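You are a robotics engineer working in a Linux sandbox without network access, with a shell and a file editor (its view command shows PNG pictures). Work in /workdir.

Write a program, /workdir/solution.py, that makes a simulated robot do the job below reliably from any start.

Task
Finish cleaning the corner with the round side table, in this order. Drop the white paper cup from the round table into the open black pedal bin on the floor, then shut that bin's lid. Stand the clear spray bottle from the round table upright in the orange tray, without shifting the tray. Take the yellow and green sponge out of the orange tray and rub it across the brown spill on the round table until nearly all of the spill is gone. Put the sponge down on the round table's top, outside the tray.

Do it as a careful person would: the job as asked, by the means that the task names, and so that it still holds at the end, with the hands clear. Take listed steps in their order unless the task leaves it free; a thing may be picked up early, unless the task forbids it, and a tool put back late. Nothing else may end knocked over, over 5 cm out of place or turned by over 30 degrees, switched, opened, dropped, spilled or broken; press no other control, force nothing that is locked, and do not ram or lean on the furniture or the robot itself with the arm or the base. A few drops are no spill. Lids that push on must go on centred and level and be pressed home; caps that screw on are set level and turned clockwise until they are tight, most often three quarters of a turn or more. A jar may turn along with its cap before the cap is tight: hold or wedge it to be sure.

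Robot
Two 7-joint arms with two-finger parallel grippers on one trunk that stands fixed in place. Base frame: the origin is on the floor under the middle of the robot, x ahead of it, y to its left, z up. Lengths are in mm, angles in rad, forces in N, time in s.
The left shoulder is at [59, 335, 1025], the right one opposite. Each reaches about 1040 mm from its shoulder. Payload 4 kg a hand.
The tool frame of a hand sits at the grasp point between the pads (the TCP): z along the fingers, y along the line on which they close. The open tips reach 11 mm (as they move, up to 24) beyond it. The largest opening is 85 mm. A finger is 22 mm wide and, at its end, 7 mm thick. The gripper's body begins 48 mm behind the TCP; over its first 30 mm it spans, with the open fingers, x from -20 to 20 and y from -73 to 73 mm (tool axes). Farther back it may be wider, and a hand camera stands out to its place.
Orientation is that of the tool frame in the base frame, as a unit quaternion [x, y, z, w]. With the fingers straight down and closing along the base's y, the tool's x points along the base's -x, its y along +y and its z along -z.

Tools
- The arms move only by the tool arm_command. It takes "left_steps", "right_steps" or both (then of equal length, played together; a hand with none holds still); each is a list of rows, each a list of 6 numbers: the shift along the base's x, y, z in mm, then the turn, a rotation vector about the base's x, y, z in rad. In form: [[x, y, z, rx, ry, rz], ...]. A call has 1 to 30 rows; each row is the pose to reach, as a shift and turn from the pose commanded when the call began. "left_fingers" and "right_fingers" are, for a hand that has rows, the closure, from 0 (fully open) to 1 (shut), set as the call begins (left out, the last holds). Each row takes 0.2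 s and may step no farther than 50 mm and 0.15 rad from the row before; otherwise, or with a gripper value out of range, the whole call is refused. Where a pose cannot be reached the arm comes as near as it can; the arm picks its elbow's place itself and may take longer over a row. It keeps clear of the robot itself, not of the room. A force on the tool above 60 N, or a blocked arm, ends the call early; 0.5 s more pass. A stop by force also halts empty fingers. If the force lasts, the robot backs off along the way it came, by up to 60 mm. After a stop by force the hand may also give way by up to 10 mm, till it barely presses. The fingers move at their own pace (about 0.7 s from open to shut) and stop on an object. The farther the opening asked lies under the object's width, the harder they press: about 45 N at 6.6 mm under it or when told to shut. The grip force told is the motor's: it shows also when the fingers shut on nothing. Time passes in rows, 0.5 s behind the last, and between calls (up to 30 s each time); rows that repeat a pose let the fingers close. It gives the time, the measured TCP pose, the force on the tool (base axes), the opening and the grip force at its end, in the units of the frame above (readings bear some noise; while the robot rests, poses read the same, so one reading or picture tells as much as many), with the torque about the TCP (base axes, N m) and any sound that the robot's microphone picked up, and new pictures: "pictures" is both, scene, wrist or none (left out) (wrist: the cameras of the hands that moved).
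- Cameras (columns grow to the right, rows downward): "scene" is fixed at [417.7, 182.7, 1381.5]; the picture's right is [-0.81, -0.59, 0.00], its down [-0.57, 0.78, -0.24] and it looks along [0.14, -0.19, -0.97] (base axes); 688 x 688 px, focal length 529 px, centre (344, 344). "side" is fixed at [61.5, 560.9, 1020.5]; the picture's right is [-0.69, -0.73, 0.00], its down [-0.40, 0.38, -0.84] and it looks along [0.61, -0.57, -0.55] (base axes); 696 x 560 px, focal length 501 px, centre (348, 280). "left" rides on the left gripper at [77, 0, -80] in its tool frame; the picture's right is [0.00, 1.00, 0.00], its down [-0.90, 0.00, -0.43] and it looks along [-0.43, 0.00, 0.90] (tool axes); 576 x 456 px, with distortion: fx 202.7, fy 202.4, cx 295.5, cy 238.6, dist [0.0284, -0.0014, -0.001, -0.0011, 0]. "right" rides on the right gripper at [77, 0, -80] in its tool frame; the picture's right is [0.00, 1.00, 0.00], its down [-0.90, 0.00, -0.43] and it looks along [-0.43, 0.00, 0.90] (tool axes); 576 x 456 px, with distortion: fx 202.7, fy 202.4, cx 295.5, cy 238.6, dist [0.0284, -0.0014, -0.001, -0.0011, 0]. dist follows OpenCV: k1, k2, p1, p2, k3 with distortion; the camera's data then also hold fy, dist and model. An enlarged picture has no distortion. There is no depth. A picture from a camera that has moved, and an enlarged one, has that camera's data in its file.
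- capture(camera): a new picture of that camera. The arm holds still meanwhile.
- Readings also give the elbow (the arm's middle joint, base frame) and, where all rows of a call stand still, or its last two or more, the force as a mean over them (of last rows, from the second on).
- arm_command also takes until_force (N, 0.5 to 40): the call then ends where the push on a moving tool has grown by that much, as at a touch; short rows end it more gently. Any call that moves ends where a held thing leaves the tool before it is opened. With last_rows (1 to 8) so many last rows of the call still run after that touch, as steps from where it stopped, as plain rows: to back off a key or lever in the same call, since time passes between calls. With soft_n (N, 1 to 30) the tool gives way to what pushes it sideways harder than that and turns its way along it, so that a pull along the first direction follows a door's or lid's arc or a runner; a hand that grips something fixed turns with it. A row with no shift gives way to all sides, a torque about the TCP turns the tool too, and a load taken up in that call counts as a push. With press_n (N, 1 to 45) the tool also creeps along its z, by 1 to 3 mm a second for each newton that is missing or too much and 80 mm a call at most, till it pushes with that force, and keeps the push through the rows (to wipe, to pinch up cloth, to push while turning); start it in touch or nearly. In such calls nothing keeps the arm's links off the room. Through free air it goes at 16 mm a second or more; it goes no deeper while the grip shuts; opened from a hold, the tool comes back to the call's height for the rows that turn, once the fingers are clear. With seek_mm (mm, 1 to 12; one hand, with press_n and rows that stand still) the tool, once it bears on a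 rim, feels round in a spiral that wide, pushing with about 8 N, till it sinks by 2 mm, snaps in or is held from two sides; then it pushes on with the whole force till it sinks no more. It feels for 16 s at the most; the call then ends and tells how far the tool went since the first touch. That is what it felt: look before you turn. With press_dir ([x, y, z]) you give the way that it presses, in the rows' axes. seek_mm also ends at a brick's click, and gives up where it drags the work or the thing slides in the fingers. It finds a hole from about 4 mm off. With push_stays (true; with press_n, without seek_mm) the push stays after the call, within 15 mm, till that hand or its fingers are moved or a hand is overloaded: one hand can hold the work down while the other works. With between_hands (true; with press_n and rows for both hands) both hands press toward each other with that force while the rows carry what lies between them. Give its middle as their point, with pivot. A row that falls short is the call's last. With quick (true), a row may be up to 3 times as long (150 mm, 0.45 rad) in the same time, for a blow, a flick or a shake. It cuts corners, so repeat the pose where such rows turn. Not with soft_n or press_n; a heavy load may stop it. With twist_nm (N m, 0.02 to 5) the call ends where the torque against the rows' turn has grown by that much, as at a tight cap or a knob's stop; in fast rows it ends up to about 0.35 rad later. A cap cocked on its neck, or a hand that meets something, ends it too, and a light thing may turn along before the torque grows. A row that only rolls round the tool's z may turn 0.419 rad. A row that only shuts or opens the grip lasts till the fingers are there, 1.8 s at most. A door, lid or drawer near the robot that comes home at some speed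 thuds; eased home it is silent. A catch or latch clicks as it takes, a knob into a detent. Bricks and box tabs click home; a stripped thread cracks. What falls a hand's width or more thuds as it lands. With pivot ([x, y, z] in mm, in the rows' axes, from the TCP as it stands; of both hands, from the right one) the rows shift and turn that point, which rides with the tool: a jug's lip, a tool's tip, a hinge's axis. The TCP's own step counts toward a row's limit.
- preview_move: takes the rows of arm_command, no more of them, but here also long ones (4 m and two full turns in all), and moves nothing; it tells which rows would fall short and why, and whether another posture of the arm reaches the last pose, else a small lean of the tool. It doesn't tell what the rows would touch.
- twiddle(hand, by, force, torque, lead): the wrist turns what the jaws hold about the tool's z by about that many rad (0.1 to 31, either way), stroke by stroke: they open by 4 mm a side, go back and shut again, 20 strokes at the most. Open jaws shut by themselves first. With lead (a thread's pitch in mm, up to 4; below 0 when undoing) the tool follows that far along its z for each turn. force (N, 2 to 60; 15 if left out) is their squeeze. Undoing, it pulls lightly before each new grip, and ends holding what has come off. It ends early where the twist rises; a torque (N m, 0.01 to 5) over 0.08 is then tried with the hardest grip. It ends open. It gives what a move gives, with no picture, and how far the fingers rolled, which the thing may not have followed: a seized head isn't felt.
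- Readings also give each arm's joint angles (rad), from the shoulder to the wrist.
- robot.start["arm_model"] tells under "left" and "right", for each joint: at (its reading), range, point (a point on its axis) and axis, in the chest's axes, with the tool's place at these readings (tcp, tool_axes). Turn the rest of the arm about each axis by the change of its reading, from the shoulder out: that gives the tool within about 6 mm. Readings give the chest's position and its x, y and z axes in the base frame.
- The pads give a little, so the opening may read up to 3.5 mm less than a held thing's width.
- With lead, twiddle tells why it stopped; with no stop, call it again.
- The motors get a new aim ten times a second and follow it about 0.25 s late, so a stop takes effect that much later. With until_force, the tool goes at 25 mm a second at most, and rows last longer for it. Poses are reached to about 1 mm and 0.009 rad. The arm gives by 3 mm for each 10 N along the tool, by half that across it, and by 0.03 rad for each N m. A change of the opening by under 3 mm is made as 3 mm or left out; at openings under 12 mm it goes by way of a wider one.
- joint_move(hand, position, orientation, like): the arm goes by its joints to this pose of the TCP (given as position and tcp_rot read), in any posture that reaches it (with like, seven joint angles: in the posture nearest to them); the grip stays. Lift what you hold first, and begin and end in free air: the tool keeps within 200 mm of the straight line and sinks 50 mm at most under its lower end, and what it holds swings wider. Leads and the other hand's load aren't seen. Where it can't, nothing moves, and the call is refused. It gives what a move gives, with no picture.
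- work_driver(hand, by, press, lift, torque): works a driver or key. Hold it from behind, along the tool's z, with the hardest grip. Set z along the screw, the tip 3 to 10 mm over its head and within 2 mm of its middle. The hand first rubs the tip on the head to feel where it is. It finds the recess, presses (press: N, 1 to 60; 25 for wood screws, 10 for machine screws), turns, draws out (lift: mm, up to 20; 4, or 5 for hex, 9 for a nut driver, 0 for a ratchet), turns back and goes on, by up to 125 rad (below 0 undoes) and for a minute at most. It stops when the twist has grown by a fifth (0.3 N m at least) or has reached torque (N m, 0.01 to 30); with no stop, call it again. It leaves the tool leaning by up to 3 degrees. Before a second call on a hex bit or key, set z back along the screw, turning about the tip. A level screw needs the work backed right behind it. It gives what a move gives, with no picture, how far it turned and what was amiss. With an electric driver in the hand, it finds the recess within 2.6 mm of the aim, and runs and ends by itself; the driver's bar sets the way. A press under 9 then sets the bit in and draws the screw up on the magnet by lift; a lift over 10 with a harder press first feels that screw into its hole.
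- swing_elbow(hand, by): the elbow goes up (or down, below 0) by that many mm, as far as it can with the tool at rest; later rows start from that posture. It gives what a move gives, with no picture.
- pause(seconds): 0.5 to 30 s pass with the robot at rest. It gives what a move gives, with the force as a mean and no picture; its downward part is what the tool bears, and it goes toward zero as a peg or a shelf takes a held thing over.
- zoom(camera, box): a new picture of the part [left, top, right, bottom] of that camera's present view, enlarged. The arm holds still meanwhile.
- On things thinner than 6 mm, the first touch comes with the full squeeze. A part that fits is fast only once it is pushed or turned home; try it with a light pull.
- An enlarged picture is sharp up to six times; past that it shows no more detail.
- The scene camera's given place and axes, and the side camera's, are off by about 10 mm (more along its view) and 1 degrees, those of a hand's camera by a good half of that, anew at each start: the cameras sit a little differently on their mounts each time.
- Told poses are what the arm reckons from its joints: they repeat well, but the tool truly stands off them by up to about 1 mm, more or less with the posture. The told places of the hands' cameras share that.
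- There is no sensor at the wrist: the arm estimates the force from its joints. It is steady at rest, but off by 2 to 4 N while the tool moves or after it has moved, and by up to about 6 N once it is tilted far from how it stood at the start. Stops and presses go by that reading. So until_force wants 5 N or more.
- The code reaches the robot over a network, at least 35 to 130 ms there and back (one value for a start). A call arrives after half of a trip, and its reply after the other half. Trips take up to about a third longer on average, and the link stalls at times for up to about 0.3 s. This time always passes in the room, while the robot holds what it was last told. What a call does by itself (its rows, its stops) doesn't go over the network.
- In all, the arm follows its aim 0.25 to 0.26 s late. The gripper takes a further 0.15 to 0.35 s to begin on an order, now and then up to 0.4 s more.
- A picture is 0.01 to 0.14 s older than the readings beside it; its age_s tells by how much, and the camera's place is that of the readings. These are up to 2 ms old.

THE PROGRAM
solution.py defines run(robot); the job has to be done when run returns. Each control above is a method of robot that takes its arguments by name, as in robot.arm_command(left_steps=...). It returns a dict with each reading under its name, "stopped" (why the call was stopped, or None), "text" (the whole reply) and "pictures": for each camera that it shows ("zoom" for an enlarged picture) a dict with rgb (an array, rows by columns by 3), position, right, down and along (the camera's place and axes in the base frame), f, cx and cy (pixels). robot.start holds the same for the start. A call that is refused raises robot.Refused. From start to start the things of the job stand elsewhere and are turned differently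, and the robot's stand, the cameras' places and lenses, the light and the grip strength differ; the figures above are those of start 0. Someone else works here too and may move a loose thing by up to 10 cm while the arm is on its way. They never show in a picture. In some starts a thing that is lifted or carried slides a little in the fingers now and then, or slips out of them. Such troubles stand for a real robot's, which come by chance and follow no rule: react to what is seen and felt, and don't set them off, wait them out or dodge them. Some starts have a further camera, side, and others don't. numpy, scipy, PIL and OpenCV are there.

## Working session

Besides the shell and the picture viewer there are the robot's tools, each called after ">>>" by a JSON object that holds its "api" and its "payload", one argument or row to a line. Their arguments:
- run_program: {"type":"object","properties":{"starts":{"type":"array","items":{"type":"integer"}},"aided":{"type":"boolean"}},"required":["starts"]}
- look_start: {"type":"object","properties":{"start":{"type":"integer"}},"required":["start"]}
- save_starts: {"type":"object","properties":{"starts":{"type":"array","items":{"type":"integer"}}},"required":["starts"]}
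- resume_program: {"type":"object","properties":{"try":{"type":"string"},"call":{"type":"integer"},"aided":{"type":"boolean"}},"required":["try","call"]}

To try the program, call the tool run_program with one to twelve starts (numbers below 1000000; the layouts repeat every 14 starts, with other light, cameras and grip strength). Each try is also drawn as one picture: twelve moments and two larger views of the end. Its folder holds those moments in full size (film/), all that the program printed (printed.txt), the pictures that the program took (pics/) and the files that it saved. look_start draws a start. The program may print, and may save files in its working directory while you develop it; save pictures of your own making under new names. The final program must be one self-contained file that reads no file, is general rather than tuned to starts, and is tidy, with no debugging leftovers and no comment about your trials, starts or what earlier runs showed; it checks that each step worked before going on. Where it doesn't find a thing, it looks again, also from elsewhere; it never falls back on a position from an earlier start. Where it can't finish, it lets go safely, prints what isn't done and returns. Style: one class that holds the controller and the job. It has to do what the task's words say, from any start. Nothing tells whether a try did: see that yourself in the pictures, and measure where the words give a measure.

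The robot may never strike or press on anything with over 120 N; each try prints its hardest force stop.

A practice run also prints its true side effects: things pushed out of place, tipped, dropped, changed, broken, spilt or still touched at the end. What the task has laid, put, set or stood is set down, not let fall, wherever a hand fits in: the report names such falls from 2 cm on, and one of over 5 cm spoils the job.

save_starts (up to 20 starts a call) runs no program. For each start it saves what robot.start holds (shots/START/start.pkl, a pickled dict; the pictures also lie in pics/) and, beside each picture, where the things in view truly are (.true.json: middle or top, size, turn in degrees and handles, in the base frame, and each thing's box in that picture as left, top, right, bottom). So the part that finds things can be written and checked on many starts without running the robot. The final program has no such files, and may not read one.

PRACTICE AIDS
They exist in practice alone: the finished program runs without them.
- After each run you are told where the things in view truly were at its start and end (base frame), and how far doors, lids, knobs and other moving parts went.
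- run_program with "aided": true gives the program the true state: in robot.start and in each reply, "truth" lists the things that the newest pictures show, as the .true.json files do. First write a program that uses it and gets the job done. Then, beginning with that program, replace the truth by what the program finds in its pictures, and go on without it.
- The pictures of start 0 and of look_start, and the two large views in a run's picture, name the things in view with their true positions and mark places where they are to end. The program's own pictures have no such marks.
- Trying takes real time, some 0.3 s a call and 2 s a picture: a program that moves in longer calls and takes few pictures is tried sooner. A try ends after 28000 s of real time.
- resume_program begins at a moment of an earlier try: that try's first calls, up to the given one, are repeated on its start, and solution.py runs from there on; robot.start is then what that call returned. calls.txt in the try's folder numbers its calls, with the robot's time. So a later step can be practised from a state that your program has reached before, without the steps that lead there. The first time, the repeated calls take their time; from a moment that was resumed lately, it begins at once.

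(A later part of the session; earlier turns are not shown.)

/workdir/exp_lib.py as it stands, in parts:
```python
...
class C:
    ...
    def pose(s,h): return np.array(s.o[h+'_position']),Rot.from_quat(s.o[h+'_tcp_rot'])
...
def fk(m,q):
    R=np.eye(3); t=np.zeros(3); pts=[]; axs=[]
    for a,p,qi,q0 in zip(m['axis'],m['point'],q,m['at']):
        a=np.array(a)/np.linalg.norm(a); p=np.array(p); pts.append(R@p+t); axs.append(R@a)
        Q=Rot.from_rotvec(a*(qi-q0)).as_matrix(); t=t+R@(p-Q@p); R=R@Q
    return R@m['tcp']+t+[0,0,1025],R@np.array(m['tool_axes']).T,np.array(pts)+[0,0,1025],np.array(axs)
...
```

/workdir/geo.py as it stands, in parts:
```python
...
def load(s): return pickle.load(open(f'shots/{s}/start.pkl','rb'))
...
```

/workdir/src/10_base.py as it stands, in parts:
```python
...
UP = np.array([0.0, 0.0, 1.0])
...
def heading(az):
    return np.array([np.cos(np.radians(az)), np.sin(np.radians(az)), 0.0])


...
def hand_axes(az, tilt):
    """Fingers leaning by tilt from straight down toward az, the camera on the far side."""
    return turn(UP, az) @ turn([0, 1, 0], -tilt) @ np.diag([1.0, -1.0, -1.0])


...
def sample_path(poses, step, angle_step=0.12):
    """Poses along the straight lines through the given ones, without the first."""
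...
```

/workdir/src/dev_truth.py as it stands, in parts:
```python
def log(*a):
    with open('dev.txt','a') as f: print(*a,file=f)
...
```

View /workdir/v/a.png

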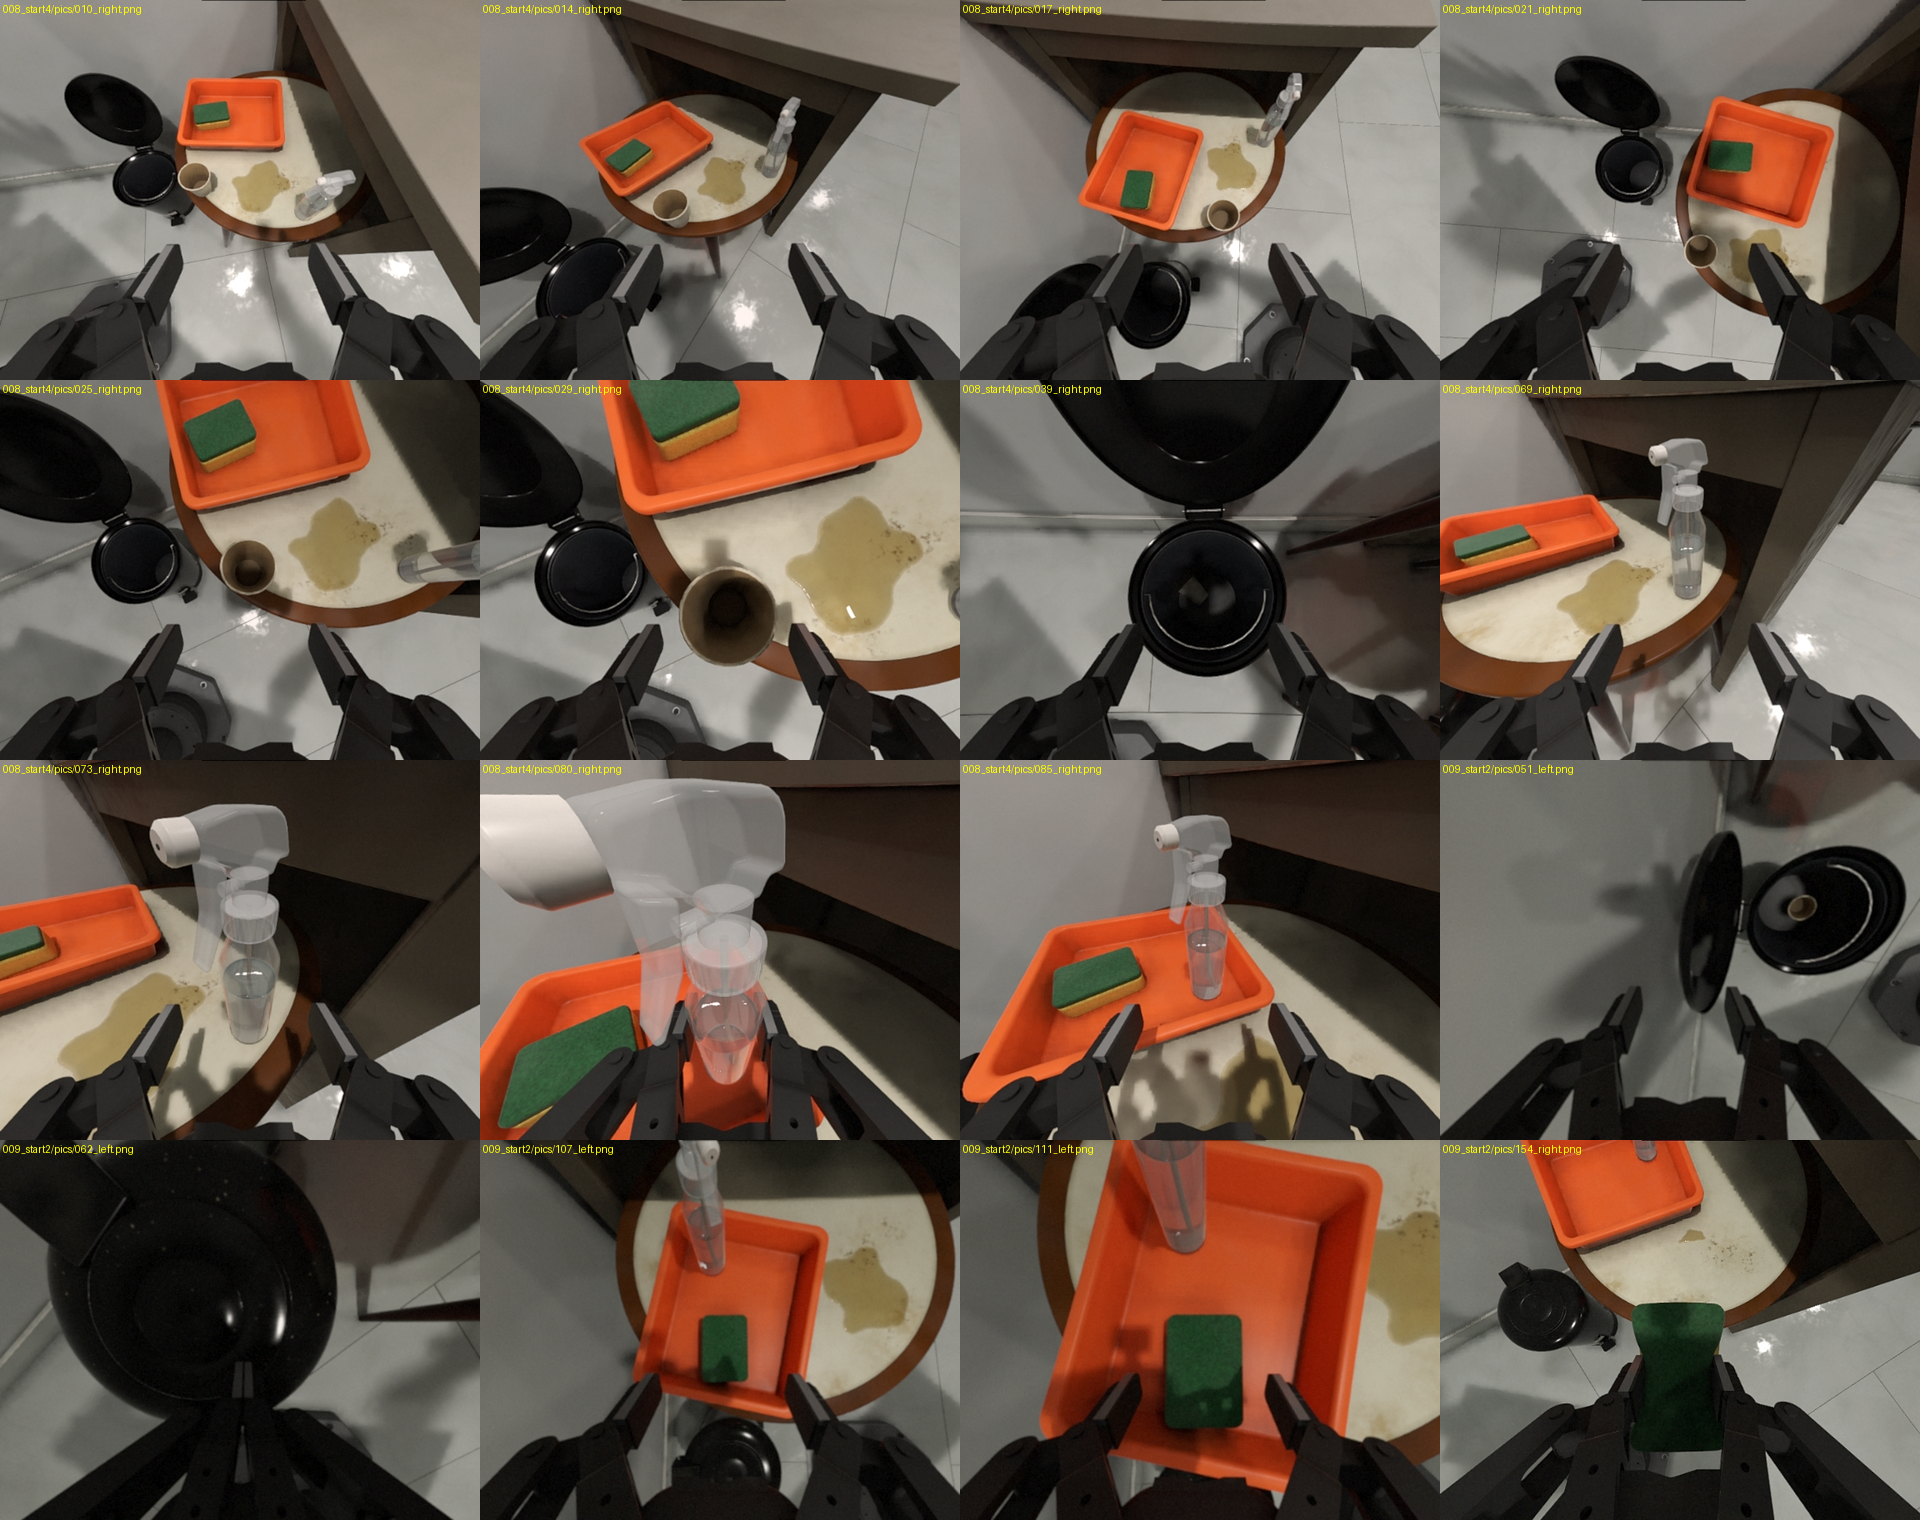

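```bash
cd /workdir && python3 - <<'E'
import json,numpy as np
for s in (5,6,7,9,2):
    L=[json.loads(l) for l in open(f'runs/009_start{s}/log.jsonl')]
    last=None
    print('==',s)
    for i,l in enumerate(L):
        t=l['T'].get('plastic tray'); o=l['T'].get('orange tray')
        cur=(t and t['centre'],o and o['top'],o and o['yaw'])
        if cur!=last: print(i,l['cam'],l['who'],cur,np.round(l['state']['right_position']),np.round(l['state']['left_position']))
        last=cur
print(json.dumps(L[-1]['T'])[:3500])
E
```

```text
== 5
0 scene survey ([764.0, -71.0, 543.0], [764.0, -71.0, 524.0], -57.0) [ 369. -400.  840.] [370. 400. 840.]
24 left find_sponge ([765.0, -72.0, 543.0], [765.0, -72.0, 524.0], -57.0) [ 370. -400.  840.] [710. -44. 650.]
28 right wipe_the_spill ([766.0, -72.0, 543.0], [766.0, -72.0, 524.0], -57.0) [ 448. -262.  751.] [371. 400. 840.]
== 6
0 scene survey ([764.0, 0.0, 543.0], [764.0, 0.0, 524.0], -57.0) [ 370. -400.  840.] [370. 400. 840.]
24 left find_sponge ([765.0, -1.0, 543.0], [765.0, -1.0, 524.0], -57.0) [ 370. -400.  840.] [726.  38. 648.]
28 right wipe_the_spill ([766.0, 0.0, 543.0], [766.0, 0.0, 524.0], -57.0) [ 448. -192.  752.] [370. 401. 840.]
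== 7
0 scene survey ([800.0, -106.0, 543.0], [800.0, -106.0, 524.0], -57.0) [ 370. -400.  840.] [370. 400. 840.]
24 left find_sponge ([801.0, -108.0, 543.0], [801.0, -108.0, 524.0], -57.0) [ 370. -400.  840.] [742. -71. 644.]
28 right wipe_the_spill ([803.0, -107.0, 543.0], [803.0, -107.0, 524.0], -57.0) [ 484. -298.  752.] [370. 400. 840.]
== 9
0 scene survey ([800.0, -36.0, 543.0], [800.0, -36.0, 524.0], -57.0) [ 370. -400.  840.] [370. 400. 840.]
25 left find_sponge ([801.0, -36.0, 543.0], [801.0, -36.0, 524.0], -57.0) [ 370. -400.  840.] [745. -10. 648.]
29 right wipe_the_spill ([802.0, -36.0, 543.0], [802.0, -36.0, 524.0], -57.0) [ 483. -226.  752.] [371. 400. 840.]
== 2
0 scene survey ([835.0, 0.0, 543.0], [835.0, 0.0, 524.0], -57.0) [ 370. -400.  841.] [370. 400. 840.]
{"used paper cup": {"name": "used paper cup", "centre": [554.0, 242.0, 88.0], "size": [65.0, 62.0, 70.0], "yaw": -23.0, "tilt": 0, "foot_top_z": [53.0, 123.0]}, "inner pail": {"name": "inner pail", "centre": [571.0, 260.0, 173.0], "size": [222.0, 216.0, 248.0], "yaw": -42.0, "tilt": 0, "foot_top_z": [49.0, 297.0]}, "floor bin lid": {"name": "floor bin lid", "centre": [584.0, 275.0, 331.0], "handles": [[484.0, 164.0, 317.0]], "moves": "turns", "axis": [-0.74, 0.67, 0.0], "pivot": [664.0, 364.0, 312.0], "now": -0.0, "shut_open": [0.0, 98.0]}, "spray bottle": {"name": "spray bottle", "centre": [915.0, -34.0, 596.0], "size": [43.0, 43.0, 145.0], "yaw": -22.0, "tilt": 0, "foot_top_z": [524.0, 669.0]}, "orange tray": {"name": "orange tray", "top": [835.0, 0.0, 524.0], "size": [226.0, 184.0], "yaw": -57.0}, "sponge": {"name": "sponge", "centre": [710.0, -187.0, 537.0], "corners": [[747.0, -147.0, 524.0], [660.0, -168.0, 524.0], [673.0, -226.0, 524.0], [761.0, -206.0, 538.0]], "top_z": 553.0}, "spot": {"name":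 "round side table", "top": [710.0, -185.0, 521.0], "size": [180.0, 120.0], "yaw": -45.0}, "plastic tray": {"name": "plastic tray", "centre": [835.0, 0.0, 543.0], "size": [270.0, 228.0, 45.0], "yaw": -57.0, "tilt": 0, "foot_top_z": [521.0, 566.0]}, "spray head": {"name": "spray head", "centre": [907.0, -31.0, 621.0], "size": [57.0, 30.0, 177.0], "yaw": -22.0, "tilt": 0, "foot_top_z": [532.0, 709.0]}, "clear spray bottle trigger": {"name": "clear spray bottle trigger", "centre": [891.0, -25.0, 675.0], "handles": [[887.0, -23.0, 667.0]], "moves": "turns", "axis": [-0.37, -0.93, 0.0], "pivot": [896.0, -26.0, 695.0], "now": -0.0, "shut_open": [0.0, 20.0]}, "round side table": {"name": "round side table", "centre": [848.0, -132.0, 261.0], "size": [558.0, 558.0, 521.0], "yaw": -45.0, "tilt": 0, "foot_top_z": [0.0, 521.0]}, "floor bin pail handle": {"name": "floor bin pail handle", "centre": [534.0, 219.0, 291.0], "handles": [[510.0, 192.0, 291.0]], "moves": "turns", "axis": [-0.74, 0.67, 0.0], "pivot": [571.0, 260.0, 291.0], "now": -0.0, "shut_open": [0.0, 180.0]}, "pedal bin": {"name": "pedal bin", "centre": [578.0, 268.0, 156.0], "size": [252.0, 272.0, 312.0], "yaw": -42.0, "tilt": 0, "foot_top_z": [0.0, 312.0]}, "floor bin pedal": {"name": "floor bin pedal", "centre": [534.0, 219.0, 29.0], "handles": [[484.0, 164.0, 38.0]], "moves": "turns", "axis": [0.74, -0.67, 0.0], "pivot": [571.0, 260.0, 30.0], "now": -0.0, "shut_open": [0.0, 10.0]}}
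```

```bash
cd /workdir && cat > sim_ik.py <<'E'
import numpy as np,pickle,sys
exec(open('src/10_base.py').read())
from exp_lib import fk
M=pickle.load(open('shots/0/start.pkl','rb'))['arm_model']
def step(m,q,pose,n=8):
    q=np.array(q,float)
    for i in range(n):
        x,R,pts,ax=fk(m,q); e=np.r_[(pose[0]-x)/300,Rotation.from_matrix(pose[1]@R.T).as_rotvec()]
        J=np.vstack([np.cross(ax,x-pts).T/300,ax.T]); d=J.T@np.linalg.solve(J@J.T+1e-4*np.eye(6),e)
        q+=d*min(1,.3/max(abs(d).max(),1e-9))
    return q
def path(h,q,poses,show=True):
    m=M[h]; x,R,_,_=fk(m,q); lo=np.array(m['range']); worst=np.full(7,9.)
    for p in poses:
        for s in sample_path([(x,R),p],20,.06):
            q=step(m,q,s,3); worst=np.minimum(worst,np.minimum(q-lo[:,0],lo[:,1]-q))
        x,R,pts,_=fk(m,q)
        if show: print('  ',np.round(x).astype(int),np.round(q,2),'elbow',np.round(pts[3]).astype(int),'margin',worst.min().round(2),worst.argmin()+1); worst[:]=9
    return q
if __name__=='__main__':
    rest=(np.array([370.,-400,840]),hand_axes(0,10))
    for like in ([-.8,.5,-.7,2.25,.5,.5,-.3],[-1.3,1.1,-1.2,2.3,1.2,1.0,-.6]):
        q0=step(M['right'],like,rest,40); print('rest',q0.round(2),fk(M['right'],q0)[2][3].round())
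        for b in ((636,-368),(637,-297),(743,-332)):
            g=(np.array([*b,603.]),hand_axes(5,68)); l=(g[0]+130*(.15*UP-heading(5)),g[1])
            tr=np.array([b[0]+200,b[1]+270,603.])
            path('right',q0,[(l[0]+[0,0,40],hand_axes(5,20)),l,g,(tr+[0,0,70],hand_axes(20,68)),(tr,hand_axes(20,68))]); print()
E
python3 sim_ik.py
```

```text
rest [-0.78  0.38 -0.64  2.36  0.59  0.35 -0.35] [ 164. -443. 1417.]
   [ 506 -379  662] [ 0.02  0.97  0.26  2.18  0.69 -0.44 -0.51] elbow [ 408 -329 1262] margin 0.17 4
   [ 506 -379  623] [-0.09  1.79  0.25  2.24  0.24 -2.11 -0.06] elbow [ 468 -373  930] margin -0.06 6
   [ 636 -368  603] [-0.03  1.62  0.19  1.94  0.17 -1.63 -0.13] elbow [ 480 -348 1002] margin 0.01 6
   [836 -98 673] [ 0.29  1.43  0.06  1.37  0.11 -0.85 -0.1 ] elbow [ 461 -217 1084] margin 0.45 6
   [836 -98 603] [ 0.29  1.59  0.06  1.22  0.1  -0.86 -0.1 ] elbow [ 465 -215 1016] margin 0.61 2

   [ 507 -308  662] [ 0.26  0.98  0.31  2.2   0.59 -0.44 -0.64] elbow [ 399 -245 1259] margin 0.16 4
   [ 507 -308  623] [ 0.32  1.83  0.23  2.26 -0.21 -2.07 -0.42] elbow [ 448 -207  917] margin -0.03 6
   [ 637 -297  603] [ 0.32  1.65  0.3   1.96 -0.12 -1.6  -0.38] elbow [ 459 -202  988] margin 0.04 6
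   [837 -27 673] [ 0.52  1.46  0.26  1.27 -0.05 -0.75 -0.26] elbow [ 425 -125 1069] margin 0.49 6
   [837 -27 603] [ 0.52  1.62  0.26  1.12 -0.09 -0.76 -0.24] elbow [ 428 -127 1001] margin 0.57 2

   [ 613 -343  662] [-0.06  1.   -0.01  1.84  0.82 -0.06 -0.68] elbow [ 413 -357 1253] margin 0.19 4
   [ 613 -343  623] [ 0.19  1.64  0.32  2.05  0.01 -1.72 -0.34] elbow [ 473 -257  994] margin 0.32 6
   [ 743 -332  603] [ 0.19  1.59  0.34  1.67  0.03 -1.29 -0.36] elbow [ 474 -255 1016] margin 0.38 6
   [943 -62 673] [ 0.36  1.59  0.26  0.8   0.18 -0.46 -0.41] elbow [ 456 -187 1014] margin 0.61 2
   [943 -62 603] [ 0.34  1.78  0.27  0.58  0.14 -0.41 -0.39] elbow [ 449 -197  936] margin 0.42 2

rest [-1.18  0.8  -1.39  2.35  1.23  0.85 -1.04] [ 163. -609. 1323.]
   [ 506 -379  662] [-0.83  1.32 -0.97  2.15  2.12  0.85 -1.48] elbow [ 329 -634 1136] margin 0.18 4
   [ 506 -379  622] [-1.34  2.06 -0.59  2.22  3.87  1.15 -1.75] elbow [ 140 -694  830] margin -0.82 5
   [ 636 -368  603] [-1.06  2.05 -0.87  1.91  3.67  1.01 -1.81] elbow [ 237 -662  836] margin -0.78 5
   [836 -98 673] [-0.3   1.87 -1.21  1.34  3.24  0.72 -1.76] elbow [ 443 -460  908] margin -0.58 5
   [836 -98 603] [-0.28  2.01 -1.23  1.19  3.41  0.65 -1.83] elbow [ 426 -444  852] margin -0.36 5

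   [ 507 -308  662] [-0.62  1.32 -0.97  2.17  2.13  0.93 -1.68] elbow [ 385 -573 1135] margin 0.18 4
   [ 507 -308  623] [-0.79  2.   -0.48  2.25  3.78  1.68 -2.03] elbow [ 324 -608  852] margin -0.72 5
   [ 637 -297  603] [-0.67  1.9  -0.7   1.93  3.56  1.36 -2.14] elbow [ 369 -583  893] margin -0.68 5
   [837 -27 673] [-0.08  1.74 -1.    1.24  3.17  0.78 -2.04] elbow [ 474 -372  960] margin -0.48 5
   [837 -27 603] [-0.05  1.88 -1.    1.09  3.31  0.73 -2.11] elbow [ 462 -358  902] margin -0.26 5

   [ 613 -343  662] [-0.63  1.32 -0.96  1.81  1.85  0.77 -1.24] elbow [ 383 -576 1136] margin 0.2 4
   [ 613 -343  623] [-0.98  2.   -0.81  2.03  3.65  1.18 -1.85] elbow [ 267 -654  854] margin -0.59 5
   [ 743 -332  603] [-0.76  1.97 -0.98  1.64  3.52  0.94 -1.93] elbow [ 336 -606  868] margin -0.57 5
   [943 -62 673] [-0.04  1.82 -1.14  0.77  3.16  0.38 -1.89] elbow [ 469 -355  927] margin -0.44 5
   [943 -62 603] [ 0.04  1.98 -1.3   0.54  3.46  0.28 -2.02] elbow [ 448 -326  862] margin -0.41 5
```

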